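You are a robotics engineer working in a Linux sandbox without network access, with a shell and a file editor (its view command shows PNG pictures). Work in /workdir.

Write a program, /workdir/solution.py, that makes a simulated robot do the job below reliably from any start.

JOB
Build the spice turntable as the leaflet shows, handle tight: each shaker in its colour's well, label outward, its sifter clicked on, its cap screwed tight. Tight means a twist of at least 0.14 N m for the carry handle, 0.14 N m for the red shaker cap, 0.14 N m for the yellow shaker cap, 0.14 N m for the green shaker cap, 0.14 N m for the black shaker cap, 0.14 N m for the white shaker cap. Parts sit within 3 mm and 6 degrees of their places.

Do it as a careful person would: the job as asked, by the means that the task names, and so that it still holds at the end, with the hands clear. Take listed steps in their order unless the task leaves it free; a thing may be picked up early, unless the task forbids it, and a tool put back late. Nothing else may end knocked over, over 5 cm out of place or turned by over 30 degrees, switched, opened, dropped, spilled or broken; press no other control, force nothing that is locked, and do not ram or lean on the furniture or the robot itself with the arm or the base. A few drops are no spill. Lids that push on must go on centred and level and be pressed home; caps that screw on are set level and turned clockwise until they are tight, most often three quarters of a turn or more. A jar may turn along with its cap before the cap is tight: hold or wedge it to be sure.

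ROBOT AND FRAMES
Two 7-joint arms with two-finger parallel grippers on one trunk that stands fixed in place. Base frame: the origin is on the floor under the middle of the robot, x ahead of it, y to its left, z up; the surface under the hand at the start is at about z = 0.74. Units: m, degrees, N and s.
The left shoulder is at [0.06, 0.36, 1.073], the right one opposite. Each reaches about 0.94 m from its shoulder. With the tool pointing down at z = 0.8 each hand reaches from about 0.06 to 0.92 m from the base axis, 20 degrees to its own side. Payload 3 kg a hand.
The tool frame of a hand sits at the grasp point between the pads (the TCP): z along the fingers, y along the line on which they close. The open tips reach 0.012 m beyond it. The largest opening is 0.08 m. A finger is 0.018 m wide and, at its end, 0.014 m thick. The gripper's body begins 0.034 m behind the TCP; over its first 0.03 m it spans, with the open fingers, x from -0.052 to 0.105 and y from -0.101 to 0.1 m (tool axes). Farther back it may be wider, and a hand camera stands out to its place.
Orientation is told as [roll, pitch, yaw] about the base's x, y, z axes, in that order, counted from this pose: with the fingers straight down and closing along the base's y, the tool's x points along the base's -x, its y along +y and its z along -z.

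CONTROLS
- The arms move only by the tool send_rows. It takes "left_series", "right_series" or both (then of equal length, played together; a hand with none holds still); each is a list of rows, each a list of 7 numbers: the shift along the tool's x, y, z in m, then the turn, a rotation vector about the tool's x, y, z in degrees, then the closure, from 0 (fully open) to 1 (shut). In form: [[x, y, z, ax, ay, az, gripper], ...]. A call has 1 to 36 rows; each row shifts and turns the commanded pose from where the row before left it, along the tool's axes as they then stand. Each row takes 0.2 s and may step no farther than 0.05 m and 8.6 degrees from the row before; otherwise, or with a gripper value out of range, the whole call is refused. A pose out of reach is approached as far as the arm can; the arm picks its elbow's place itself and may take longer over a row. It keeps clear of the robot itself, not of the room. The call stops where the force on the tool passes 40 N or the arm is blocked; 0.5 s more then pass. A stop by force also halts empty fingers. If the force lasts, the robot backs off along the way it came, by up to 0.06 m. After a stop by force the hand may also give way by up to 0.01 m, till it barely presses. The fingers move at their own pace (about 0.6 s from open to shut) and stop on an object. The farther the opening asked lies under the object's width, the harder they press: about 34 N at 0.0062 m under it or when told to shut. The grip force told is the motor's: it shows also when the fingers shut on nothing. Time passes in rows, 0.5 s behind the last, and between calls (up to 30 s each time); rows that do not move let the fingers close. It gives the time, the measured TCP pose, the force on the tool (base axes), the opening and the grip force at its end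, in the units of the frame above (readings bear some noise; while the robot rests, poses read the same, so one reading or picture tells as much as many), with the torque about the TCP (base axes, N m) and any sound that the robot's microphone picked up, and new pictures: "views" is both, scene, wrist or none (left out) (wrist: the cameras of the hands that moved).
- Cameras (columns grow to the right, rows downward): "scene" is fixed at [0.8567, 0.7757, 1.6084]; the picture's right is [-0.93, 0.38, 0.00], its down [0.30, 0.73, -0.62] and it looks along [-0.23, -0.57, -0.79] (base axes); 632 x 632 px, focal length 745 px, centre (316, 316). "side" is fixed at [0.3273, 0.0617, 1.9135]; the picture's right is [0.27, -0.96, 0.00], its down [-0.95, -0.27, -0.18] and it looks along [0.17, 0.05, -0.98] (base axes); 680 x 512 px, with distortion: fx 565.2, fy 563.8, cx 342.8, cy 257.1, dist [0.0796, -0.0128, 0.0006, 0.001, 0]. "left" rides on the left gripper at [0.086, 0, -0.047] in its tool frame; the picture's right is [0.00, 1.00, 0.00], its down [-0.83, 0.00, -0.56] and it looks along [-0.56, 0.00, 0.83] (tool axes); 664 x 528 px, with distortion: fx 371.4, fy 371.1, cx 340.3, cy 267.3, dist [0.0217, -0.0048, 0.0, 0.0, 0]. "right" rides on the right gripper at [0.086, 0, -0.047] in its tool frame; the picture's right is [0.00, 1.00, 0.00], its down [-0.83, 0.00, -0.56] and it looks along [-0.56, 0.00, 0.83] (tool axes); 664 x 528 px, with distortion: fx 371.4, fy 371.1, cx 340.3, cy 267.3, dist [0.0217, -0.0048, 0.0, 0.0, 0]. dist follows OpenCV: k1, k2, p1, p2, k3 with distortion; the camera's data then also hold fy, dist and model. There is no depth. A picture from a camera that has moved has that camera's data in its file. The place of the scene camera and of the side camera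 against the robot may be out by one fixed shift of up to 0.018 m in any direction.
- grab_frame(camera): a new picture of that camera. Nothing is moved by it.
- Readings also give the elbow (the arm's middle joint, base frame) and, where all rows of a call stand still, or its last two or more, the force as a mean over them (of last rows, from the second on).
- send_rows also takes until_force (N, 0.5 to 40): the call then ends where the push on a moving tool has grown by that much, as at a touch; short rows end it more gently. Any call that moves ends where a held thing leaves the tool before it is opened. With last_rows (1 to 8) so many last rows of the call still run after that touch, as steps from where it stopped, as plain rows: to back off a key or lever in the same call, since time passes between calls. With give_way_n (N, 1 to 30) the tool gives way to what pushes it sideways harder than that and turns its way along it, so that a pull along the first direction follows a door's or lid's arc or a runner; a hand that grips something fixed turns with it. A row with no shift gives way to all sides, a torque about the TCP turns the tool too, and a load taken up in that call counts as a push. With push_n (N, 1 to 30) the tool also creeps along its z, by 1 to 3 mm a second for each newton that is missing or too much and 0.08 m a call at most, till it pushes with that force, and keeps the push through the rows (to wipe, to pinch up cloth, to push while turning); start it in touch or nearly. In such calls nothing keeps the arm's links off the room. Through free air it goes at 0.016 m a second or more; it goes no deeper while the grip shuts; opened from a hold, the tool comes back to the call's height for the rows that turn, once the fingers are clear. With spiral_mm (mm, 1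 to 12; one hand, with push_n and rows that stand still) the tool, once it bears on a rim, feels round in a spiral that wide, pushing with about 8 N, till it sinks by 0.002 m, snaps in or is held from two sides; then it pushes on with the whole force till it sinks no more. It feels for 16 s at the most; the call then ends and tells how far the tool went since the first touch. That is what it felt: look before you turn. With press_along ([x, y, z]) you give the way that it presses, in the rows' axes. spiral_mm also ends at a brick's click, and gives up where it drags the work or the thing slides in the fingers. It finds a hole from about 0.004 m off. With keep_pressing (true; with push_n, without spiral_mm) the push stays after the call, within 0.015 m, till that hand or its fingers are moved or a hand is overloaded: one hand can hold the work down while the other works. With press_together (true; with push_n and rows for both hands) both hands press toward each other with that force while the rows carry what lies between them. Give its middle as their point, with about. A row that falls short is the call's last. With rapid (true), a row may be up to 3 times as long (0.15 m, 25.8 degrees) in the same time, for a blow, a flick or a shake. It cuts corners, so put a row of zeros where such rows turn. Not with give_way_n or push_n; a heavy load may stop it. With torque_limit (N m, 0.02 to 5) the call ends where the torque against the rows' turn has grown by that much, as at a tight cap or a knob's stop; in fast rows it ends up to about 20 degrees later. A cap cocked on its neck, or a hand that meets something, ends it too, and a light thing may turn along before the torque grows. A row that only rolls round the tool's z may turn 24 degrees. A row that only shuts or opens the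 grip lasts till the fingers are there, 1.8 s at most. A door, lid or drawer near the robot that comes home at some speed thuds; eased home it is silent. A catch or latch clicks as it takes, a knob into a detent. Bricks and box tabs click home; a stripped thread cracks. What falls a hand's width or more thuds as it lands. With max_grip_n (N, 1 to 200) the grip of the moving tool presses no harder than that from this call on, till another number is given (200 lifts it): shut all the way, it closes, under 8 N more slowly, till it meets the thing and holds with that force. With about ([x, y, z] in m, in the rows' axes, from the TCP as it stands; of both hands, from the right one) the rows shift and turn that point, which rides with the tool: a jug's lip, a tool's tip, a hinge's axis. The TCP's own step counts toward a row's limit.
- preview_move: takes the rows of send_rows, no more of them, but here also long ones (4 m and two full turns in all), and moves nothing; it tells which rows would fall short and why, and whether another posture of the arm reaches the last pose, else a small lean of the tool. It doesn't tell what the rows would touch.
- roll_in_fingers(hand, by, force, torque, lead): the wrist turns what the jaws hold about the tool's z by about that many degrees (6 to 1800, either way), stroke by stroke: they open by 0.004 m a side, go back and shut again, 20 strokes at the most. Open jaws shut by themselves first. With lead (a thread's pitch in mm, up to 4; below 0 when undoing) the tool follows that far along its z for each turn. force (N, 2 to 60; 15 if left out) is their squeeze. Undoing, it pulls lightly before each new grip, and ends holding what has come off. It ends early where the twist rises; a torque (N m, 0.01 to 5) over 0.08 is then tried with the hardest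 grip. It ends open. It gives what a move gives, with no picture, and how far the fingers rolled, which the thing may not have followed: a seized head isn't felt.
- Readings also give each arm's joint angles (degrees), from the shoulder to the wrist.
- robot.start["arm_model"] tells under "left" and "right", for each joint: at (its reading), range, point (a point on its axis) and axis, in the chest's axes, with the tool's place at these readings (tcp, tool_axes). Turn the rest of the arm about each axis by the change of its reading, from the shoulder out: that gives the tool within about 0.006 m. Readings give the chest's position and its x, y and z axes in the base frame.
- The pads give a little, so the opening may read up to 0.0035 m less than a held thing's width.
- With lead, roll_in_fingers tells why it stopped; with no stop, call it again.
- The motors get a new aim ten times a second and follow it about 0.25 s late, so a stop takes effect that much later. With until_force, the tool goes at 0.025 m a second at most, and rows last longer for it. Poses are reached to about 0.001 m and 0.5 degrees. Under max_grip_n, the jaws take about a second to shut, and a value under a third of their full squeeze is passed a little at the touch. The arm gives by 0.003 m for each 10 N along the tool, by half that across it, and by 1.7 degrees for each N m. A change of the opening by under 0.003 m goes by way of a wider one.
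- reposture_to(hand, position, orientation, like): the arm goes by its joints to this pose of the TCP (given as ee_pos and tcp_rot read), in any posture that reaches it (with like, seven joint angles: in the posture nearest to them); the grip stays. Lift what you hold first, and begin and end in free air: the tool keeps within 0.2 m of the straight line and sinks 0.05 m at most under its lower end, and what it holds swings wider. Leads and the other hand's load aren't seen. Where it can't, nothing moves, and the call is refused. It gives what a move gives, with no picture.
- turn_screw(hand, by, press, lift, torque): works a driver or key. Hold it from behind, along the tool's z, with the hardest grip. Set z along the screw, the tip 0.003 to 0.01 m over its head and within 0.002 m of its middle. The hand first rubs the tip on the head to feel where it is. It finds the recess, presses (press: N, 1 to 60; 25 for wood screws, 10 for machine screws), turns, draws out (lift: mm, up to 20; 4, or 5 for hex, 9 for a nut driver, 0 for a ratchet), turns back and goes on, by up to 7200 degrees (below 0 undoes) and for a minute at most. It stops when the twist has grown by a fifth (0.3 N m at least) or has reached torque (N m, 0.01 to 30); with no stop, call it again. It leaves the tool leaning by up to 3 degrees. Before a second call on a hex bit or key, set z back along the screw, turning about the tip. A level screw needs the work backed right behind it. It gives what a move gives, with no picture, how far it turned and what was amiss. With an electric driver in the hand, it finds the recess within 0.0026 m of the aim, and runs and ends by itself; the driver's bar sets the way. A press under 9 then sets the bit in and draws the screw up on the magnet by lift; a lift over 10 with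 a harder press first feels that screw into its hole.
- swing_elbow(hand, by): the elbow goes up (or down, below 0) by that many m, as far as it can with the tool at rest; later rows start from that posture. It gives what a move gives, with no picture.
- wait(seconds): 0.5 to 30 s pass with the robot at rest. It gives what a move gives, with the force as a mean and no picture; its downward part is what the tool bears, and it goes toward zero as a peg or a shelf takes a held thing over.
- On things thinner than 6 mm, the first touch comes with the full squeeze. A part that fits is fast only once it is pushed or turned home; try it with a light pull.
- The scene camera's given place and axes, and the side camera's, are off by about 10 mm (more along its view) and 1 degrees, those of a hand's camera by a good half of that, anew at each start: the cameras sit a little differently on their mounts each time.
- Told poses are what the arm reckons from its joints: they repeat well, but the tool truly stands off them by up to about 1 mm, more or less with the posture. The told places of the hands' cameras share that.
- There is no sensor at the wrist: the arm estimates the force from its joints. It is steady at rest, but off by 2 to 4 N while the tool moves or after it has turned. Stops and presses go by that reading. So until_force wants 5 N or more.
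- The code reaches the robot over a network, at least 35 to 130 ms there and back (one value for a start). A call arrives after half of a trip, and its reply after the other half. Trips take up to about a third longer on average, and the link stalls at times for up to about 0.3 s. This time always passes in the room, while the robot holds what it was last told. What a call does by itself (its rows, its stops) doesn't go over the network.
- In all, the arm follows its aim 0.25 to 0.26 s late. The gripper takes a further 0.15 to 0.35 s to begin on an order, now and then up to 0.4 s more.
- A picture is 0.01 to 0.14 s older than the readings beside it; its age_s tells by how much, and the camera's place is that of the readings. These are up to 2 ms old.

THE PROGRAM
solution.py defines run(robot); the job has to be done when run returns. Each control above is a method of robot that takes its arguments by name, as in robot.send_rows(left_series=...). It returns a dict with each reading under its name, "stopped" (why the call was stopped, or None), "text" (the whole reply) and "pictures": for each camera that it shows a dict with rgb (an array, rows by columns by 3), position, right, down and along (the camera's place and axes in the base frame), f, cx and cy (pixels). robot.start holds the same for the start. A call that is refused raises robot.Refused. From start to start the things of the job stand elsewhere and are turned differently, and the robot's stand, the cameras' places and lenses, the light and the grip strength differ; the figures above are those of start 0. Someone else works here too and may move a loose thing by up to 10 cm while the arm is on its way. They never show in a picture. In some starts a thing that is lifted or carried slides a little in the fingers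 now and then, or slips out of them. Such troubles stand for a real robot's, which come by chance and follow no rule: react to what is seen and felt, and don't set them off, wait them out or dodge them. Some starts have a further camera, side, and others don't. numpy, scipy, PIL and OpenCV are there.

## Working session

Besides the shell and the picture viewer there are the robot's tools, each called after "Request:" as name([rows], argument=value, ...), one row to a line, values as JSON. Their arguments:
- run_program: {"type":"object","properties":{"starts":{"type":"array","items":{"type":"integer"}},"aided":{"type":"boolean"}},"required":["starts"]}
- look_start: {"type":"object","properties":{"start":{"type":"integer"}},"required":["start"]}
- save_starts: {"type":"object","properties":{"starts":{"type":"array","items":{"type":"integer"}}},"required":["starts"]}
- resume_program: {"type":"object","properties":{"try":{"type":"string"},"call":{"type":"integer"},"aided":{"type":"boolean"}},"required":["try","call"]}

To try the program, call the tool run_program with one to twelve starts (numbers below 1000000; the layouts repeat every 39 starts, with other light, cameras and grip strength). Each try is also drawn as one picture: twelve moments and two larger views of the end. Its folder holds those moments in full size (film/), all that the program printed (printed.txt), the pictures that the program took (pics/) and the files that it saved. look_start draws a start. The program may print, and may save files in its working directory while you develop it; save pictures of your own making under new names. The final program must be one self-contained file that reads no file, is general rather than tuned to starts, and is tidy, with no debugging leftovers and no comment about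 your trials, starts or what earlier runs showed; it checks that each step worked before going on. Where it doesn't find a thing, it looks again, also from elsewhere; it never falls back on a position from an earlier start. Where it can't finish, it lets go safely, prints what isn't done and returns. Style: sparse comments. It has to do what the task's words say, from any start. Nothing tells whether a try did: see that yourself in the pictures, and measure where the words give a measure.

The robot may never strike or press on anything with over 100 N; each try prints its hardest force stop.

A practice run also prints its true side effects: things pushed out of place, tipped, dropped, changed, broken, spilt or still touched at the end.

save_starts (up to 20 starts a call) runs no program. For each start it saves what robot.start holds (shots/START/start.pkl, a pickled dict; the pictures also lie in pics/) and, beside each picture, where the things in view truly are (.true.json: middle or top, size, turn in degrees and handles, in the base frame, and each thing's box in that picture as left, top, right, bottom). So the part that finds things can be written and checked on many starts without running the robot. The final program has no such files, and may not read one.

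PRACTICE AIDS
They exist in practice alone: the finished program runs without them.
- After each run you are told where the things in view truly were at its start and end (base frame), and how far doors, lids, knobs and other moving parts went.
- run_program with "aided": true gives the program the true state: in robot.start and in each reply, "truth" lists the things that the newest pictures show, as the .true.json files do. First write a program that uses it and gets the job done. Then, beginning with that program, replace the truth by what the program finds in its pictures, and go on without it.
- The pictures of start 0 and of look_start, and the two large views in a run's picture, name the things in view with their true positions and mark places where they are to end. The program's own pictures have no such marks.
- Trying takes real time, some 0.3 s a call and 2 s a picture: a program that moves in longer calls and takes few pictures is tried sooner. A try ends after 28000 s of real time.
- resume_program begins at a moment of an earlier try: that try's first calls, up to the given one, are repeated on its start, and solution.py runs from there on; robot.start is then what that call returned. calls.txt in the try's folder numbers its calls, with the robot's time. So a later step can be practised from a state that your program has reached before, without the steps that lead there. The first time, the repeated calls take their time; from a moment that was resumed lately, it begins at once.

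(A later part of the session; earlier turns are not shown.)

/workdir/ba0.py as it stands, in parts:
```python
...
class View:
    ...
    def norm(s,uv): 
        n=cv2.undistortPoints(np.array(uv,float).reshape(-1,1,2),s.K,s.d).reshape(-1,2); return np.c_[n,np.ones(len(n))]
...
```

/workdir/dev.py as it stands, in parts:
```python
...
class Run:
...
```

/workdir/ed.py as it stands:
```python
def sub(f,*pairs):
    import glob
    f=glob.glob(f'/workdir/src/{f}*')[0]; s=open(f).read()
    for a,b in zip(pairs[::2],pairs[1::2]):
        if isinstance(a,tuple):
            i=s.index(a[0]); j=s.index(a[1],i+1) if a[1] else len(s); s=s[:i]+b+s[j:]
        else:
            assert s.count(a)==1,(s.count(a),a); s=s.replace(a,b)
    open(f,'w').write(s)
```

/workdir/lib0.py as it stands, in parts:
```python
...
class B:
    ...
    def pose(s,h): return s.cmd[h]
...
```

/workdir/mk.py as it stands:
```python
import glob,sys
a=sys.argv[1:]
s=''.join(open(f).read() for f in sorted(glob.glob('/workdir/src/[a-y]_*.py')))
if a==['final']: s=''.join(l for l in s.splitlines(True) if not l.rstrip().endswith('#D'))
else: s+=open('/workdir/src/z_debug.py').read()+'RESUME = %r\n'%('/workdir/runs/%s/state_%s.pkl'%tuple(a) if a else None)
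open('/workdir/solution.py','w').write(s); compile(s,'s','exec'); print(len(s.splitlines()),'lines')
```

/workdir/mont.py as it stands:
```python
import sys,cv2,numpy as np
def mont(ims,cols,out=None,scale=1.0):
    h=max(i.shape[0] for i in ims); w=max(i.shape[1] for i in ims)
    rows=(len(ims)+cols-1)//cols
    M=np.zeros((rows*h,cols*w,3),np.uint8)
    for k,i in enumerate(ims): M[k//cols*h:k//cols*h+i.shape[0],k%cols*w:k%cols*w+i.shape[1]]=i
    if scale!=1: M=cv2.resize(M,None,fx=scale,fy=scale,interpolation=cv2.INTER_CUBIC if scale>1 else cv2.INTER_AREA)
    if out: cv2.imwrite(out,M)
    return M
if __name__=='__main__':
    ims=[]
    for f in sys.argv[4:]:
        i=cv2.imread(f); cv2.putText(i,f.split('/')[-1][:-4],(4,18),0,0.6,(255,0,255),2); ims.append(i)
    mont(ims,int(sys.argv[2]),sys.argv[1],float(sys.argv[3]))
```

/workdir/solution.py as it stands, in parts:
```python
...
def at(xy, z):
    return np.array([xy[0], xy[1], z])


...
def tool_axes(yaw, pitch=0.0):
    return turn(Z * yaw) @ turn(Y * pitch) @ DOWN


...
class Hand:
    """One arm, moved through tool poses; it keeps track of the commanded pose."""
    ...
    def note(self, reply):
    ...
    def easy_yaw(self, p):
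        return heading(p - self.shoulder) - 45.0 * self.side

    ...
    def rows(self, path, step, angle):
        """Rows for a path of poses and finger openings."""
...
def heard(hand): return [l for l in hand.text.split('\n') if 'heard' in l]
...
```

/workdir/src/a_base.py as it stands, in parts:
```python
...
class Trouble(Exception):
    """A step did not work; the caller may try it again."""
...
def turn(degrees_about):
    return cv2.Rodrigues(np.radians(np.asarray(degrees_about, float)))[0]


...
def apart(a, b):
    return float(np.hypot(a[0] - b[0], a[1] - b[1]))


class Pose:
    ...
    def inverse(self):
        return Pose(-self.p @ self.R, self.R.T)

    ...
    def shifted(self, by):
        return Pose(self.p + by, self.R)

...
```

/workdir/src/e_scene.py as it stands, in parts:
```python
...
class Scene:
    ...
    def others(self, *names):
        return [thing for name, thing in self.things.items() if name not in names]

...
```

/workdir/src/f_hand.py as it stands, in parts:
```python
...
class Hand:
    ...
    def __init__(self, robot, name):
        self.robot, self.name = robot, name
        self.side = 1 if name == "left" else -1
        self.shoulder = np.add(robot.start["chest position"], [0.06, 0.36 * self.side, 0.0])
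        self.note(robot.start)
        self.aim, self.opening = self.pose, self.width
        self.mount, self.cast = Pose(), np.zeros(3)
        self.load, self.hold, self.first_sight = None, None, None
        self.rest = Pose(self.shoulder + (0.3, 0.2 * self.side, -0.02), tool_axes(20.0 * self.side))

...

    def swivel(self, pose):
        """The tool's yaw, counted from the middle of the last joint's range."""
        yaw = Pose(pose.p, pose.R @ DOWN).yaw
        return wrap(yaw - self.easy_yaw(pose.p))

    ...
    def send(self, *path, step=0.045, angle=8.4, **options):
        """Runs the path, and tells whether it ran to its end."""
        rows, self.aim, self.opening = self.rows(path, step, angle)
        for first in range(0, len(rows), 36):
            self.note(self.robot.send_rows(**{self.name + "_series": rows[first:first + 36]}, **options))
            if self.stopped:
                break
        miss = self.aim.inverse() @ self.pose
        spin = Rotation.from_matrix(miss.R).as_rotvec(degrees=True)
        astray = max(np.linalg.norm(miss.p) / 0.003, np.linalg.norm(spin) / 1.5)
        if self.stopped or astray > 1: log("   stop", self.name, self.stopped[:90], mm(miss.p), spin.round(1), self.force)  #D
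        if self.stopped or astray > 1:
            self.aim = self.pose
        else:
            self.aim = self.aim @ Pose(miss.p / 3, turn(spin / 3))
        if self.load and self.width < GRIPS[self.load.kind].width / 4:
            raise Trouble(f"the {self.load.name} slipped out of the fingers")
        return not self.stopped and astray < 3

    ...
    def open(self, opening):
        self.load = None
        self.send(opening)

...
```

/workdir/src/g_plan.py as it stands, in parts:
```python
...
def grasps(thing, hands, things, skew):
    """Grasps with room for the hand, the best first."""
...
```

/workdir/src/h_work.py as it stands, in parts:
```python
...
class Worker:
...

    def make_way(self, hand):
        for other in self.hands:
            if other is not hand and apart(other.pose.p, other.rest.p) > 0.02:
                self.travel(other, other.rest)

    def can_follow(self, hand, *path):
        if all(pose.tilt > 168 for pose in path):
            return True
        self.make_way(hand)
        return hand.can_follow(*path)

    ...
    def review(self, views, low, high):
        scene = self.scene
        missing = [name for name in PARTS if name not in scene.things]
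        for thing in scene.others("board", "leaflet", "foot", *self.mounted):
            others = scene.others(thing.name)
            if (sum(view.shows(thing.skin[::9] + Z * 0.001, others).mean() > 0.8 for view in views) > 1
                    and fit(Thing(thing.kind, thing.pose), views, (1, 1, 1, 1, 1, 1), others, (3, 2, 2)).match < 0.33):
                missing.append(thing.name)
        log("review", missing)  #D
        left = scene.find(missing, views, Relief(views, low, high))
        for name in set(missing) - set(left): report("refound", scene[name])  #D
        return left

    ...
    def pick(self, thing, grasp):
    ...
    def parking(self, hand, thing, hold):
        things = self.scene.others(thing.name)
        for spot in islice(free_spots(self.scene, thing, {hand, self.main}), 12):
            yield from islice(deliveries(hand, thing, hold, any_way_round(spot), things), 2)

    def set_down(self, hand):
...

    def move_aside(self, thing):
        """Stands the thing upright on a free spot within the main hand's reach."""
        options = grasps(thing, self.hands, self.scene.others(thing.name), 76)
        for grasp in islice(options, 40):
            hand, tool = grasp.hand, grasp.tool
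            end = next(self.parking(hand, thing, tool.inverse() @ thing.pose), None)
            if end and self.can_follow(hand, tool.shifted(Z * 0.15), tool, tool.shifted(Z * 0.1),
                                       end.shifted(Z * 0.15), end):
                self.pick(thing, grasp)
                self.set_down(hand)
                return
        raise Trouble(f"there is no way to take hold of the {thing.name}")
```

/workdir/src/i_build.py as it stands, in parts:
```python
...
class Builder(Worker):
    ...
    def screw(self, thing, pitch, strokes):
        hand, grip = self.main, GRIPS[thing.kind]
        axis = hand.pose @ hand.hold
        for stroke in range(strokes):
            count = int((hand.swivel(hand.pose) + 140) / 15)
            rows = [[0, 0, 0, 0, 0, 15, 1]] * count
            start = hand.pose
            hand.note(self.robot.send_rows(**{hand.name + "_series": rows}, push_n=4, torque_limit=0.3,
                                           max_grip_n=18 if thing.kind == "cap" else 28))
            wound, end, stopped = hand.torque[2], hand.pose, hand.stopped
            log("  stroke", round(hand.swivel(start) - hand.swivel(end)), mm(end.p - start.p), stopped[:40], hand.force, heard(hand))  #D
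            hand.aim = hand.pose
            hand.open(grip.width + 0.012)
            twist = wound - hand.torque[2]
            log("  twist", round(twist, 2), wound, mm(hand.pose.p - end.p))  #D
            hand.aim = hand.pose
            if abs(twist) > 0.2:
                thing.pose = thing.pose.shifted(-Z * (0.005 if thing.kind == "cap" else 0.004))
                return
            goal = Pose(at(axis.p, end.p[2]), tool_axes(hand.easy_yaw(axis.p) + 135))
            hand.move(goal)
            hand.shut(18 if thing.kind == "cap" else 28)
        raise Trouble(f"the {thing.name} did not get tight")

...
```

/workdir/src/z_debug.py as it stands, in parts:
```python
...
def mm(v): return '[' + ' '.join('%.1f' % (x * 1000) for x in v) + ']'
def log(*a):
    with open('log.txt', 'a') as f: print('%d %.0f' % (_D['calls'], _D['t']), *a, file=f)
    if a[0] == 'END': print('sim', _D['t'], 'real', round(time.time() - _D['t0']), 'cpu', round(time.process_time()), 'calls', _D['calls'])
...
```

Request:
run_program(starts=[11])

```text
start 11: the program ran to its end; ended at 119 s after 60 calls; force stops 0; side effects: none; picture: runs/017_start11/film.png
truly, at the start (base frame, m): turntable foot middle [0.69, 0.17, 0.784], turned -90.0 degrees; bearing ring middle [0.74, 0.305, 0.756], turned -90.0 degrees; turntable deck middle [0.618, 0.476, 0.766], turned 121.0 degrees; chili shaker middle [0.574, 0.085, 0.793], turned 88.0 degrees; mustard shaker middle [0.454, 0.284, 0.781], turned 83.0 degrees; dill shaker middle [0.629, -0.015, 0.793], turned -12.0 degrees; pepper shaker middle [0.552, 0.181, 0.793], turned -76.0 degrees; garlic shaker middle [0.742, -0.018, 0.793], turned 70.0 degrees; red sifter middle [0.655, -0.215, 0.754], turned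 92.0 degrees; red shaker cap middle [0.743, -0.27, 0.75], turned 165.0 degrees; yellow sifter middle [0.607, -0.094, 0.756], turned 46.0 degrees; yellow shaker cap middle [0.454, 0.032, 0.75], turned -89.0 degrees; green sifter middle [0.579, -0.254, 0.744], turned 173.0 degrees; green shaker cap middle [0.559, -0.002, 0.762], turned 97.0 degrees; black sifter middle [0.894, -0.099, 0.744], turned 30.0 degrees; black shaker cap middle [0.477, -0.182, 0.757], turned -122.0 degrees
truly, at the end (base frame, m): turntable foot middle [0.69, 0.17, 0.784], turned -90.0 degrees; bearing ring middle [0.74, 0.305, 0.756], turned -90.0 degrees; turntable deck middle [0.618, 0.476, 0.766], turned 121.0 degrees; chili shaker middle [0.574, 0.085, 0.793], turned 88.0 degrees; mustard shaker middle [0.454, 0.284, 0.781], turned 83.0 degrees; dill shaker middle [0.629, -0.015, 0.793], turned -12.0 degrees; pepper shaker middle [0.552, 0.181, 0.793], turned -76.0 degrees; garlic shaker middle [0.742, -0.018, 0.793], turned 70.0 degrees; red sifter middle [0.655, -0.215, 0.754], turned 92.0 degrees; red shaker cap middle [0.743, -0.27, 0.75], turned 165.0 degrees; yellow sifter middle [0.607, -0.094, 0.756], turned 46.0 degrees; yellow shaker cap middle [0.454, 0.032, 0.75], turned -89.0 degrees; green sifter middle [0.579, -0.254, 0.744], turned 173.0 degrees; green shaker cap middle [0.559, -0.002, 0.762], turned 97.0 degrees; black sifter middle [0.894, -0.099, 0.744], turned 30.0 degrees; black shaker cap middle [0.477, -0.182, 0.757], turned -122.0 degrees
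```

```bash
cd /workdir && cut -c5-90 runs/017_start11/log.txt | tr -s ' '
```

```text
A 6 [-0.5 -0.4 0.8] [ 0.06 0.08 -0.3 ] 
 wait [-0.7 -0.2 0.6] [ 0.08 -0.06 -0.1 ]
B 9 [0.1 0.4 0.2] [ 0.02 -0.1 0. ] 
 wait [-0.6 0.3 0.2] [ 0.02 -0.1 0. ]
A 9 [0.1 -0.4 1.0] [ 0.05 0.22 -0.3 ] 
 wait [-0.4 0.0 0.6] [ 0.21 0.09 -0.3 ]
B 9 [-0.6 0.1 0.4] [ 0.07 -0.39 0. ] 
 wait [-0.7 -0.1 0.3] [-0.06 -0.21 0. ]
A 9 [0.5 0.0 0.9] [ 0. 0. -0.2] 
 wait [-0.3 0.2 -0.1] [ 0.01 -0.14 -0.3 ]
B 9 [-0.3 0.7 0.0] [ 0.15 -0.28 -0. ] 
 wait [-0.4 0.6 0.0] [ 0.03 -0.2 0.1 ]
A 9 [-0.1 0.4 0.7] [ 0.21 0.09 -0.2 ] 
 wait [-0.1 0.0 0.0] [ 0.13 0.15 -0.1 ]
B 9 [-0.3 0.5 0.3] [-0.18 -0.13 0.1 ] 
 wait [-0.3 0.5 0.3] [-0.18 -0.13 0.1 ]
rA 6 [0.2 1.5 0.2] [-0.01 0.14 0. ] 
 wait [-0.7 0.2 0.4] [0. 0. 0.1]
zero 1 [-0.7 0.2 0.4] [0. 0. 0.1] 
rB 7 [-0.7 0.2 0.1] [ 0.02 -0.1 0. ] 
 wait [-0.3 0.4 0.0] [ 0.02 -0.1 0. ]
rA 6 [-1.0 -1.4 1.1] [ 0.14 0.01 -0.3 ] 
 wait [-1.0 -1.4 1.0] [ 0.06 0.08 -0.3 ]
zero 1 [-0.3 0.8 0.6] [0.14 0.01 0.2 ] 
rB 7 [-1.2 0.4 0.2] [ 0.1 0.02 -0.1 ] 
 wait [-0.8 0.7 0.2] [0.1 0.02 0. ]
rA 6 [-0.5 0.5 -0.2] [ 0.01 -0.14 0. ] 
 wait [-0.5 0.4 -0.1] [ 0.01 -0.14 0. ]
zero 1 [-0.5 0.4 -0.1] [ 0.01 -0.14 0. ] 
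rB 7 [-0.9 0.2 0.3] [-0.1 -0.02 -0.1 ] 
 wait [-0.5 0.5 0.3] [-0.1 -0.02 -0.1 ]
A 9 [0.1 0.4 0.0] [ 0.08 -0.06 -0. ] 
zero 1 [-0.2 0.7 0.8] [ 0.08 -0.06 -0. ] 
zero 1 [-0.3 0.6 0.7] [ 0.08 -0.06 -0. ] 
zero 1 [-0.3 0.6 0.7] [ 0.08 -0.06 -0. ] 
zero 1 [-0.3 0.6 0.7] [ 0.08 -0.06 -0. ] 
zero 1 [-0.3 0.6 0.7] [ 0.08 -0.06 -0. ] 
zero 1 [-0.2 0.6 0.7] [ 0.08 -0.06 -0. ] 
dn 1 [0.0 0.2 0.4] [ 0.08 -0.06 -0. ] 
up 1 [-0.3 0.4 0.2] [ 0.08 -0.06 -0. ] 
dn 1 [-0.1 0.4 0.7] [ 0.08 -0.06 -0. ] 
up 1 [-0.3 0.5 -0.4] [ 0.08 -0.06 -0. ] 
dn 1 [-0.2 0.1 0.4] [ 0.08 -0.06 -0. ] 
up 1 [-0.4 0.7 0.0] [ 0.08 -0.06 -0. ] 
dn 1 [0.1 0.1 0.2] [ 0.08 -0.06 -0. ] 
up 1 [-0.3 0.7 -0.4] [ 0.08 -0.06 -0. ] 
fdn 5 [0.2 0.5 0.7] [ 0.08 -0.06 -0. ] 
sup 5 [-0.4 0.7 0.1] [ 0.08 -0.06 -0. ] 
fdn 5 [0.1 0.9 0.6] [ 0.08 -0.06 -0. ] 
sup 5 [0.1 -0.1 0.9] [ 0.08 -0.06 -0. ] 
fdn 5 [0.1 0.1 0.3] [ 0.08 -0.06 -0. ] 
sup 5 [-0.4 0.4 0.1] [ 0.08 -0.06 -0. ] 
fdn 5 [-0.1 0.3 0.3] [ 0.08 -0.06 -0. ] 
sup 5 [-0.6 0.4 0.5] [ 0.08 -0.06 -0. ] 
roll+ 15 [-0.3 0.4 0.5] [ 0.1 -0.02 0.1 ] 
roll- 29 [-0.4 0.7 0.1] [ 0.13 -0.06 -0.2 ] 
roll+ 29 [-0.5 0.8 0.7] [-0.12 -0.08 0.2 ] 
roll- 29 [-0.9 0.2 0.5] [ 0.13 -0.06 -0.2 ] 
roll+ 29 [-0.5 0.3 0.4] [-0.13 -0.18 0. ] 
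roll- 29 [-0.4 0.5 0.5] [ 0.13 -0.06 -0.2 ] 
```

```bash
cd /workdir && python3 - <<'E'
from ed import sub
sub('f_',
 ('        astray = max(','        if self.load and self.width'),'''        astray = np.linalg.norm(miss.p) > 0.007 or np.linalg.norm(spin) > 3.5
        if self.stopped and "as much as was asked" not in self.stopped or astray and not self.stopped: log("   stop", self.name, self.stopped[:120], mm(miss.p), spin.round(1), self.force)  #D
        if self.stopped or astray:
            self.resync()
        elif not options.get("rapid"):
            self.readings = min(self.readings + 1, 6)
            self.aim = self.aim @ Pose(miss.p / self.readings, turn(spin / self.readings))
''',
 'return not self.stopped and astray < 3','return not (self.stopped or astray)',
 '        self.aim, self.opening = self.pose, self.width\n','        self.aim, self.readings, self.opening = self.pose, 1, self.width\n',
 '    def swivel(','''    def resync(self):
        self.aim, self.readings = self.pose, 1

    def swivel(''')
sub('h_',('    def move_aside(',''),'''    def way_aside(self, thing, things):
        """A grasp with which the thing can be stood upright on a free spot."""
        for grasp in islice(grasps(thing, self.hands, things, 76), 40):
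            hand, tool = grasp.hand, grasp.tool
            end = next(self.parking(hand, thing, tool.inverse() @ thing.pose), None)
            if end and self.can_follow(hand, tool.shifted(Z * 0.08), tool, tool.shifted(Z * 0.08),
                                       end.shifted(Z * 0.15), end):
                return grasp
        return None

    def move_aside(self, thing):
        """Moves the thing, or else a neighbour that is in the way, to a free spot within the main hand's reach."""
        scene = self.scene
        grasp = self.way_aside(thing, scene.others(thing.name))
        if grasp is None:
            def hindrance(other):
                freed = next(grasps(thing, self.hands, scene.others(thing.name, other.name), 76), None)
                return freed is None, apart(other.middle, thing.middle)

            near = [other for other in self.loose() if other is not thing and apart(other.middle, thing.middle) < 0.17]
            ways = ((other, self.way_aside(other, scene.others(other.name))) for other in sorted(near, key=hindrance))
            thing, grasp = next((way for way in ways if way[1]), (thing, None))
        if grasp is None:
            raise Trouble(f"there is no way to take hold of the {thing.name}")
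        self.pick(thing, grasp)
        self.set_down(grasp.hand)


''','    def make_way(','''    def loose(self):
        return self.scene.others("board", "leaflet", "foot", *self.mounted)

    def make_way(''','for thing in scene.others("board", "leaflet", "foot", *self.mounted):','for thing in self.loose():')
sub('i_','''            hand.aim = hand.pose
            hand.open(''','''            hand.resync()
            hand.open(''','''            hand.aim = hand.pose
            if abs''','''            hand.resync()
            if abs''')
E
python3 mk.py 016_start11 370; head -3 runs/016_start11/calls.txt; tail -5 runs/016_start11/calls.txt
```

```text
1458 lines
1 1.6 s send_rows
2 3.8 s send_rows
3 5.2 s send_rows
370 425.8 s grab_frame
371 427.6 s send_rows
372 428.5 s send_rows
373 432.3 s send_rows
374 433.1 s send_rows
```

Request:
resume_program(try="016_start11", call=370, aided=true)

```text
start 11: the program crashed; ended at 788 s after 273 calls; force stops 1, the hardest at 40 N; side effects: none; picture: runs/018_start11/film.png
truly, at the start (base frame, m): turntable foot middle [0.69, 0.17, 0.784], turned -90.0 degrees; bearing ring middle [0.74, 0.305, 0.756], turned -90.0 degrees; turntable deck middle [0.618, 0.476, 0.766], turned 121.0 degrees; chili shaker middle [0.574, 0.085, 0.793], turned 88.0 degrees; mustard shaker middle [0.454, 0.284, 0.781], turned 83.0 degrees; dill shaker middle [0.629, -0.015, 0.793], turned -12.0 degrees; pepper shaker middle [0.552, 0.181, 0.793], turned -76.0 degrees; garlic shaker middle [0.742, -0.018, 0.793], turned 70.0 degrees; red sifter middle [0.655, -0.215, 0.754], turned 92.0 degrees; red shaker cap middle [0.743, -0.27, 0.75], turned 165.0 degrees; yellow sifter middle [0.607, -0.094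, 0.756], turned 46.0 degrees; yellow shaker cap middle [0.454, 0.032, 0.75], turned -89.0 degrees; green sifter middle [0.579, -0.254, 0.744], turned 173.0 degrees; green shaker cap middle [0.559, -0.002, 0.762], turned 97.0 degrees; black sifter middle [0.894, -0.099, 0.744], turned 30.0 degrees; black shaker cap middle [0.477, -0.182, 0.757], turned -122.0 degrees
truly, at the end (base frame, m): turntable foot middle [0.69, 0.17, 0.784], turned -90.0 degrees; turntable deck middle [0.69, 0.171, 0.793], turned 87.0 degrees; chili shaker middle [0.752, 0.167, 0.827], turned 86.0 degrees; mustard shaker middle [0.713, 0.229, 0.827], turned 160.0 degrees; dill shaker middle [0.642, 0.21, 0.827], turned -130.0 degrees; pepper shaker middle [0.571, 0.072, 0.773], turned -86.0 degrees; garlic shaker middle [0.7, 0.131, 0.826], turned -17.0 degrees; red sifter middle [0.752, 0.167, 0.867], turned -89.0 degrees; red shaker cap middle [0.743, -0.27, 0.75], turned 165.0 degrees; yellow sifter middle [0.712, 0.228, 0.868], turned 84.0 degrees; yellow shaker cap middle [0.454, 0.032, 0.75], turned -89.0 degrees; green sifter middle [0.642, 0.21, 0.867], turned -108.0 degrees; green shaker cap middle [0.642, 0.21, 0.865], turned 61.0 degrees; black sifter middle [0.563, 0.033, 0.773], turned 168.0 degrees; black shaker cap middle [0.564, 0.035, 0.773], turned 168.0 degrees; white sifter middle [0.712, 0.168, 0.827], turned -15.0 degrees
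Traceback (most recent call last):
  File "solution.py", line 1412, in run
    builder.build()
    ~~~~~~~~~~~~~^^
  File "solution.py", line 1404, in build
    if not self.attempt(lambda: self.install(name)):
           ~~~~~~~~~~~~^^^^^^^^^^^^^^^^^^^^^^^^^^^^
  File "solution.py", line 1371, in attempt
    step()
    ~~~~^^
  File "solution.py", line 1404, in <lambda>
    if not self.attempt(lambda: self.install(name)):
                                ~~~~~~~~~~~~^^^^^^
  File "solution.py", line 1305, in install
    self.fetch(name)
    ~~~~~~~~~~^^^^^^
  File "solution.py", line 1223, in fetch
    thing = self.scene[name]
            ~~~~~~~~~~^^^^^^
  File "solution.py", line 563, in __getitem__
    return self.things[name]
           ~~~~~~~~~~~^^^^^^
KeyError: 'black cap'
```

```bash
cd /workdir && grep -v -e confirm -e "base deck" runs/018_start11/log.txt | cut -c1-170 | tr -s ' ' | head -150
```

```text
370 0 checkpoint
372 434 pick white cap right tool [ 0.806 -0.099 0.764] swivel -64 lean [ 0. -5. 0.] open 0.058
376 439 seen white cap [ 0.805 -0.1 0.757] tilt 19 match 0.86
379 444 shut 0.0414 [0.2 0.2 0.2] [-0.9 -0.8 -0.3]
382 445 hold white cap [-0.1 -0.3 -0.1] [0.1 -0.4 -0.0] [-0. -0. 0.] 0.81 0.86 true-exp None
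383 445 set down white cap [ 0.569 -0.172 0.768] swivel 26 lean [24. 0. 0.]
385 452 landed [0.1 -0.1 -0.1] [ 1.1 -0.6 -0.1]
388 454 pick black sifter right tool [ 0.888 -0.101 0.757] swivel 148 lean [ 20. -35. 0.] open 0.05
392 460 seen black sifter [ 0.894 -0.097 0.746] tilt 0 match 0.68 err [-0.0 1.6 1.9] tilt 0 dyaw 0
395 465 shut 0.0331 [0.6 -0.8 -0.7] [ 0.2 -1.9 1. ]
398 466 hold black sifter [0.2 -0.4 0.3] [0.0 -0.4 0.3] [-0. 0.1 -0. ] 0.63 0.79 true-exp ('[-1.4 0.5 0.6]', 0)
399 466 set down black sifter [ 0.366 -0.085 0.757] swivel 33 lean [-35. -20. 0.]
401 472 landed [0.1 0.7 1.7] [0.5 0.9 0.9]
403 475 pick black sifter left tool [ 0.369 -0.089 0.753] swivel -5 lean [0. 0. 0.] open 0.05
408 483 seen black sifter [ 0.369 -0.088 0.745] tilt 0 match 0.76 err [0.3 1.1 0.6] tilt 0 dyaw 0
411 488 shut 0.0334 [-0.0 -0.8 -0.1] [-0.3 0.9 -0.5]
417 493 hold black sifter [-0.3 -0.0 -0.6] [0.0 -0.0 0.1] [0. 0.1 0. ] 0.67 0.24 true-exp ('[-0.1 0.9 2.0]', 1)
417 493 SLID [0.6 1.1 2.2] [-0. -1.4 -0. ] 0.87
417 493 base black shaker [-0.3 -0.4 -0.1] 0.4 0.52 2
417 493 base black shaker [0.649 0.125 0.828] tilt 0 match 0.52 err [-0.3 1.7 0.9] tilt 0 dyaw 0
418 494 above [0.3 -0.1 9.1]
419 497 down [0.3 -0.5 -1.1] [-0.8 0. 1.4] ['heard: snap']
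422 499 placed [-0.6 0.2 -0.3] black sifter [0.648 0.125 0.867] tilt 0 match 0.89 err [-0.9 0.8 0.0] tilt 0 dyaw 0
422 499 checkpoint
422 499 pick yellow sifter left tool [ 0.606 -0.094 0.766] swivel -5 lean [-0. -0. 0.] open 0.05
426 502 seen yellow sifter [ 0.607 -0.093 0.757] tilt 0 match 0.92 err [-0.3 1.2 0.9] tilt 0 dyaw 0
429 507 shut 0.0334 [0.1 -1.4 -0.7] [-0.5 -2.2 0. ]
435 512 hold yellow sifter [-0.3 0.3 -0.5] [0.1 0.1 0.0] [ 0. -0.3 0. ] 0.87 0.86 true-exp ('[-1.1 0.5 -0.2]', 0)
435 512 base yellow shaker [0.0 -0.1 -0.0] 2.5 0.56 2
435 512 base yellow shaker [0.694 0.233 0.828] tilt 0 match 0.56 err [-0.6 1.4 0.9] tilt 0 dyaw 1
436 513 above [0.5 0.6 9.5]
437 515 down [0.6 -0.3 2.6] [-0.4 0.1 0.9] []
440 517 placed [0.3 -0.6 0.5] yellow sifter [0.695 0.233 0.868] tilt 0 match 0.87 err [-0.3 0.8 -0.1] tilt 0 dyaw 0
440 517 checkpoint
440 517 pick white sifter left tool [0.468 0.203 0.755] swivel 51 lean [0. 0. 0.] open 0.05
444 520 seen white sifter [0.468 0.204 0.746] tilt 0 match 0.96 err [-1.5 1.5 1.7] tilt 0 dyaw -0
447 524 shut 0.0331 [-0.6 0.5 0.5] [2.2 0. 0.3]
453 530 hold white sifter [0.0 0.8 0.1] [0.2 0.2 0.3] [-0. 0.1 0. ] 0.89 0.8 true-exp ('[-1.0 0.9 0.8]', 0)
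453 530 base white shaker [0.5 0.8 -0.1] -0.6 0.5 2
453 530 base white shaker [0.721 0.12 0.828] tilt 0 match 0.50 err [-0.5 1.7 0.9] tilt 0 dyaw -1
454 531 above [-0.4 0.2 11.0]
455 533 down [-0.1 -0.0 0.1] [-0.7 0. 0.7] ['heard: snap']
458 535 placed [-0.1 0.3 0.1] white sifter [0.721 0.12 0.867] tilt 0 match 0.80 err [-1.6 2.0 0.5] tilt 0 dyaw -0
458 535 checkpoint
460 538 pick red sifter right tool [ 0.654 -0.219 0.761] swivel -149 lean [37. -0. 0.] open 0.05
464 542 seen red sifter [ 0.654 -0.213 0.754] tilt 39 match 0.84 err [-1.0 1.7 0.3] tilt 38 dyaw -0
467 548 shut 0.0334 [-1.1 -0.9 -1.2] [ 0.2 -1. -2. ]
470 549 hold red sifter [-0.0 -0.0 -0.1] [-0.2 -0.3 -0.3] [-0. 0. 0.] 0.47 0.53 true-exp ('[-1.6 0.4 -1.8]', 35)
471 549 set down red sifter [ 0.669 -0.069 0.767] swivel 4 lean [ 2. -0. 0.]
473 558 landed [-0.6 0.3 0.0] [-1.2 0.9 1.3]
475 560 pick red sifter left tool [ 0.669 -0.07 0.765] swivel 5 lean [0. 0. 0.] open 0.05
480 569 seen red sifter [ 0.67 -0.067 0.757] tilt 0 match 0.84 err [-0.3 1.2 0.6] tilt 0 dyaw 0
483 574 shut 0.0331 [-0.2 -1.4 -0.3] [-1.6 1.3 1.4]
489 579 hold red sifter [-0.4 0.5 -0.6] [-0.0 0.2 -0.0] [-0. -0.2 0. ] 0.79 0.85 true-exp ('[-1.4 -0.0 -0.3]', 0)
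489 579 base red shaker [0.4 0.9 -0.0] 0.2 0.51 2
489 579 base red shaker [0.75 0.186 0.828] tilt 0 match 0.51 err [-0.9 1.4 0.9] tilt 0 dyaw 0
490 581 above [-0.8 -0.3 9.9]
491 584 down [-0.4 -0.7 -1.0] [-1.2 1.4 1.1] ['heard: snap']
494 586 placed [-0.6 -0.4 -0.2] red sifter [0.749 0.186 0.867] tilt 0 match 0.91 err [-1.5 1.0 0.2] tilt 0 dyaw 0
494 586 checkpoint
494 586 pick green cap left tool [ 0.558 -0.002 0.767] swivel 6 lean [ 0. -0. 0.] open 0.058
498 589 seen green cap [ 0.559 -0.001 0.762] tilt 0 match 0.78 err [-0.5 1.4 0.2] tilt 0 dyaw -0
501 594 shut 0.041 [-0.2 0.4 0.6] [ 0.3 0.2 -0.7]
507 601 hold green cap [-0.2 0.4 -0.5] [0.2 0.4 0.5] [0. 0.3 0. ] 0.87 0.86 true-exp ('[-1.4 -0.2 1.1]', 0)
507 601 base green sifter [-0.7 -0.0 -0.0] 0.0 0.85 2
507 601 base green sifter [0.632 0.195 0.867] tilt 0 match 0.85 err [-1.1 0.2 0.2] tilt 0 dyaw -0
508 602 above [-0.2 0.2 15.6]
509 605 down [0.2 -0.2 0.0] [-0.3 0.9 -1.3] []
510 609 stroke 255 [1.2 0.1 -2.4] [-5.1 0.2 4.6] []
511 611 twist -0.08 -0.44 [0.1 -0.3 0.7]
514 621 stroke 270 [1.2 1.0 -3.0] [-2.1 1.2 5.3] []
515 623 twist 0.25 -0.28 [0.3 0.3 1.2]
518 625 placed [2.3 0.8 0.6] green cap [0.634 0.196 0.866] tilt 0 match 0.92 err [0.2 -0.0 0.8] tilt 0 dyaw 0
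518 625 checkpoint
519 625 pick black cap left tool [ 0.474 -0.181 0.761] swivel -83 lean [ -0. -21. 0.] open 0.058
523 630 seen black cap [ 0.476 -0.182 0.758] tilt 21 match 0.75 err [0.4 0.3 1.0] tilt 23 dyaw 0
526 636 shut 0.0414 [-4.2 0.8 1.6] [ 0.5 -1.3 -1.6]
532 645 hold black cap [-0.1 -0.1 -0.6] [0.1 0.5 -0.2] [ 0. 0. -0.] 0.76 0.78 true-exp ('[0.0 -0.3 0.0]', 1)
532 645 base black sifter [-2.8 0.1 -0.0] -0.0 0.77 2
532 645 base black sifter [0.644 0.125 0.867] tilt 0 match 0.77 err [-1.7 -0.4 0.3] tilt 0 dyaw 0
533 646 above [-0.8 -0.3 14.3]
534 648 down [-0.2 -0.1 11.0] [ 1.5 -1.1 0.7] []
535 648 above [-0.3 -0.4 15.6]
536 650 down [0.0 -0.6 11.0] [ 1.2 -1.7 -1.9] []
537 650 above [-0.8 0.4 15.4]
538 652 down [-0.7 0.8 10.9] [-1. -0.4 1.7] []
539 652 above [0.1 -0.2 14.9]
540 654 down [0.7 -0.6 10.6] [2.6 0.7 0.1] []
541 654 above [-0.2 0.0 15.2]
542 656 down [0.5 0.2 10.6] [-1. -1.8 -1.4] []
543 656 above [-1.5 -0.4 14.8]
544 659 down [-0.3 0.0 -1.1] [ 0. -0.8 1.2] []
545 663 stroke 255 [-1.2 -0.9 -1.2] [-5.3 -2. 2.4] []
546 665 twist 0.18 0.02 [-0.2 0.0 0.2]
549 675 stroke 270 [0.6 -0.5 -2.6] [-5.5 0.5 5.3] []
550 677 twist 0.15 0.12 [0.1 0.1 0.3]
553 688 stroke 270 [0.2 -0.1 -16.5] [-4.9 -2.5 -1. ] []
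554 689 twist -0.02 -0.08 [-0.2 -0.4 -0.8]
555 692 stop left stopped in row 14 (left hand): the force on the tool passed its limit at 40 N (the readings are from after the stop); th [2.9 -1.6 -7.7] [-0.3 -1.4 8
555 692 TROUBLE the left hand did not get where it should
557 694 pick black cap left tool [0.644 0.125 0.875] swivel 26 lean [0. 0. 0.] open 0.058
567 702 review ['black cap']
605 744 review ['black cap']
643 788 review ['black cap']
643 788 TROUBLE the black cap has moved
```

View /workdir/runs/018_start11/film.png

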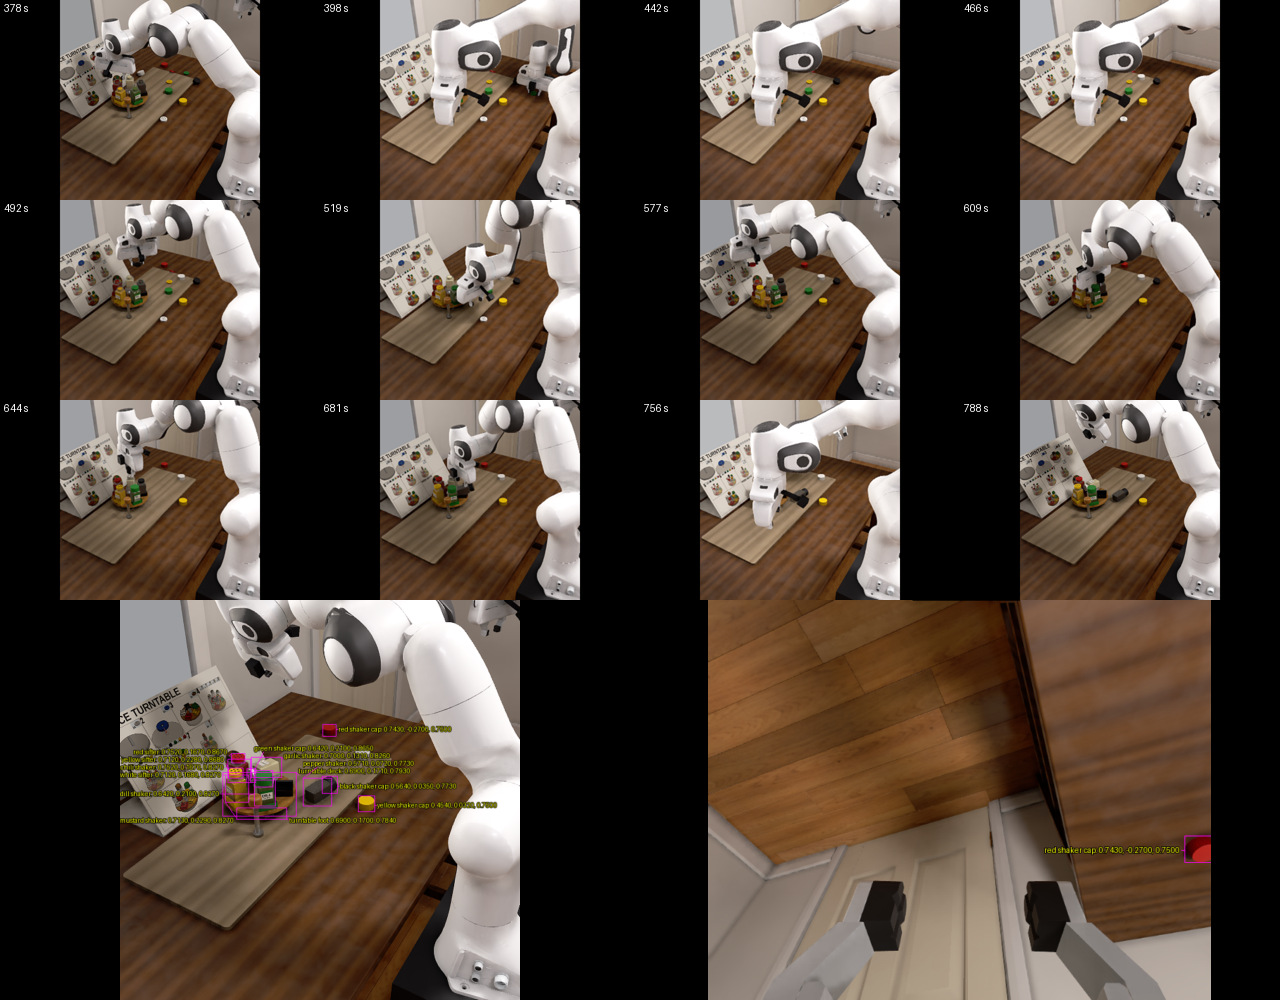

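```bash
cd /workdir && grep -e "base deck" runs/018_start11/log.txt | cut -c1-120 | tr -s ' ' | tail -6; cat > t11.py <<'E'
from dev import *
r=Run('018*')
for c in r.v:
    if c>=494 and c<570:
        T=r.v[c]['truth']; print(c,[(n,T[n]['centre'],T[n]['yaw'],T[n]['tilt']) for n in ('deck','black shaker','black cap','green cap') if n in T])
E
python3 t11.py | uniq -f1
```

```text
489 579 base deck [0.1 -0.5 -0.0] 0.0 0.6 2
489 579 base deck [0.689 0.172 0.794] tilt 0 match 0.60 err [-0.7 0.7 0.9] tilt 0 dyaw -0
507 601 base deck [0.1 -1.1 -0.1] -0.0 0.53 2
507 601 base deck [0.689 0.171 0.794] tilt 0 match 0.53 err [-0.7 0.6 0.8] tilt 0 dyaw -0
532 645 base deck [0.1 -0.1 0.0] -1.5 0.4 2
532 645 base deck [0.689 0.17 0.794] tilt 0 match 0.40 err [-0.6 1.5 0.8] tilt 0 dyaw 1
494 [('deck', [0.69, 0.17, 0.793], 103.0, 0), ('black shaker', [0.649, 0.124, 0.827], -41.0, 0), ('black cap', [0.476, -0.182, 0.757], -122.0, 23), ('green cap', [0.559, -0.002, 0.762], 97.0, 0)]
502 [('deck', [0.69, 0.17, 0.793], 103.0, 0), ('black shaker', [0.649, 0.124, 0.827], -41.0, 0), ('black cap', [0.476, -0.182, 0.757], -122.0, 23), ('green cap', [0.56, -0.002, 0.762], 97.0, 0)]
505 [('deck', [0.69, 0.17, 0.793], 103.0, 0), ('black shaker', [0.649, 0.124, 0.827], -41.0, 0), ('black cap', [0.476, -0.182, 0.757], -122.0, 23), ('green cap', [0.653, 0.243, 0.94], -124.0, 0)]
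507 [('deck', [0.69, 0.17, 0.793], 103.0, 0), ('black shaker', [0.649, 0.124, 0.827], -41.0, 0), ('black cap', [0.476, -0.182, 0.757], -122.0, 23), ('green cap', [0.633, 0.197, 0.905], -124.0, 0)]
518 [('deck', [0.69, 0.169, 0.793], 100.0, 0), ('black shaker', [0.646, 0.125, 0.827], -44.0, 0), ('black cap', [0.476, -0.182, 0.757], -122.0, 23), ('green cap', [0.634, 0.196, 0.865], 74.0, 0)]
527 [('deck', [0.69, 0.169, 0.793], 100.0, 0), ('black shaker', [0.646, 0.125, 0.827], -44.0, 0), ('black cap', [0.476, -0.182, 0.758], -121.0, 22), ('green cap', [0.634, 0.196, 0.865], 74.0, 0)]
530 [('deck', [0.69, 0.169, 0.793], 100.0, 0), ('black shaker', [0.646, 0.125, 0.827], -44.0, 0), ('black cap', [0.67, 0.169, 0.94], 121.0, 1), ('green cap', [0.634, 0.196, 0.865], 74.0, 0)]
532 [('deck', [0.69, 0.169, 0.793], 100.0, 0), ('black shaker', [0.646, 0.125, 0.827], -44.0, 0), ('black cap', [0.647, 0.123, 0.905], 121.0, 1), ('green cap', [0.634, 0.196, 0.865], 74.0, 0)]
559 [('deck', [0.69, 0.171, 0.793], 87.0, 0), ('black shaker', [0.571, 0.072, 0.773], -86.0, 90), ('black cap', [0.564, 0.035, 0.773], 168.0, 90), ('green cap', [0.642, 0.21, 0.865], 61.0, 0)]
```

```bash
cd /workdir && python3 mk.py && cat >> solution.py <<'E'

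def run(robot):
    h = Hand(robot, 'left'); h.opening = 0.0
    def show(tag, r):
        h.note(r); T = {t['name']: t for t in r.get('truth', [])}
        log(tag, 'sw %.0f z %.1f' % (h.swivel(h.pose), h.pose.p[2] * 1000), h.torque, h.force, h.stopped[:50], [(T[n]['yaw']) for n in ('turntable deck', 'dill shaker', 'green shaker cap') if n in T], heard(h))
    def raw(tag, *path, **o):
        rows, h.aim, h.opening = h.rows(path, .045, 8.4)
        show(tag, robot.send_rows(left_series=rows, **o))
        if h.stopped: h.resync()
    def wait(): show('   wait', robot.wait(seconds=0.6))
    robot.grab_frame(camera='scene'); wait()
    c = h.pose.p.copy(); z = c[2] - .0005; e = h.easy_yaw(c)
    for s in range(4):
        for sw in (45, -45, -135):
            z -= .00075 * (s < 2 or sw > 0 and s == 2)
            raw('turn', Pose(at(c, z), tool_axes(e + sw)), max_grip_n=18)
            if s: wait()
        wait(); wait()
        raw('open', .054); wait(); wait()
        raw('back', Pose(at(c, z), tool_axes(e + 135))); wait()
        raw('shut', 0.0, max_grip_n=18); wait()
E
```

```text
1458 lines
```

Request:
resume_program(try="018_start11", call=509, aided=true)

```text
start 11: the program ran to its end; ended at 717 s after 59 calls; force stops 0; side effects: none; picture: runs/019_start11/film.png
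truly, at the start (base frame, m): turntable foot middle [0.69, 0.17, 0.784], turned -90.0 degrees; bearing ring middle [0.74, 0.305, 0.756], turned -90.0 degrees; turntable deck middle [0.618, 0.476, 0.766], turned 121.0 degrees; chili shaker middle [0.574, 0.085, 0.793], turned 88.0 degrees; mustard shaker middle [0.454, 0.284, 0.781], turned 83.0 degrees; dill shaker middle [0.629, -0.015, 0.793], turned -12.0 degrees; pepper shaker middle [0.552, 0.181, 0.793], turned -76.0 degrees; garlic shaker middle [0.742, -0.018, 0.793], turned 70.0 degrees; red sifter middle [0.655, -0.215, 0.754], turned 92.0 degrees; red shaker cap middle [0.743, -0.27, 0.75], turned 165.0 degrees; yellow sifter middle [0.607, -0.094, 0.756], turned 46.0 degrees; yellow shaker cap middle [0.454, 0.032, 0.75], turned -89.0 degrees; green sifter middle [0.579, -0.254, 0.744], turned 173.0 degrees; green shaker cap middle [0.559, -0.002, 0.762], turned 97.0 degrees; black sifter middle [0.894, -0.099, 0.744], turned 30.0 degrees; black shaker cap middle [0.477, -0.182, 0.757], turned -122.0 degrees
truly, at the end (base frame, m): turntable foot middle [0.69, 0.17, 0.784], turned -90.0 degrees; turntable deck middle [0.69, 0.169, 0.793], turned 86.0 degrees; chili shaker middle [0.752, 0.165, 0.827], turned 87.0 degrees; mustard shaker middle [0.713, 0.227, 0.827], turned 159.0 degrees; dill shaker middle [0.654, 0.2, 0.823], turned -130.0 degrees; pepper shaker middle [0.638, 0.136, 0.827], turned -58.0 degrees; garlic shaker middle [0.706, 0.11, 0.827], turned 14.0 degrees; red sifter middle [0.752, 0.165, 0.867], turned -63.0 degrees; red shaker cap middle [0.743, -0.27, 0.75], turned 165.0 degrees; yellow sifter middle [0.713, 0.227, 0.867], turned 82.0 degrees; yellow shaker cap middle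 [0.454, 0.032, 0.75], turned -89.0 degrees; green sifter middle [0.681, 0.177, 0.841], turned -119.0 degrees; green shaker cap middle [0.679, 0.179, 0.84], turned 146.0 degrees; black sifter middle [0.638, 0.136, 0.867], turned -12.0 degrees; black shaker cap middle [0.476, -0.182, 0.757], turned -122.0 degrees; white shaker cap middle [0.569, -0.168, 0.762], turned 18.0 degrees
```

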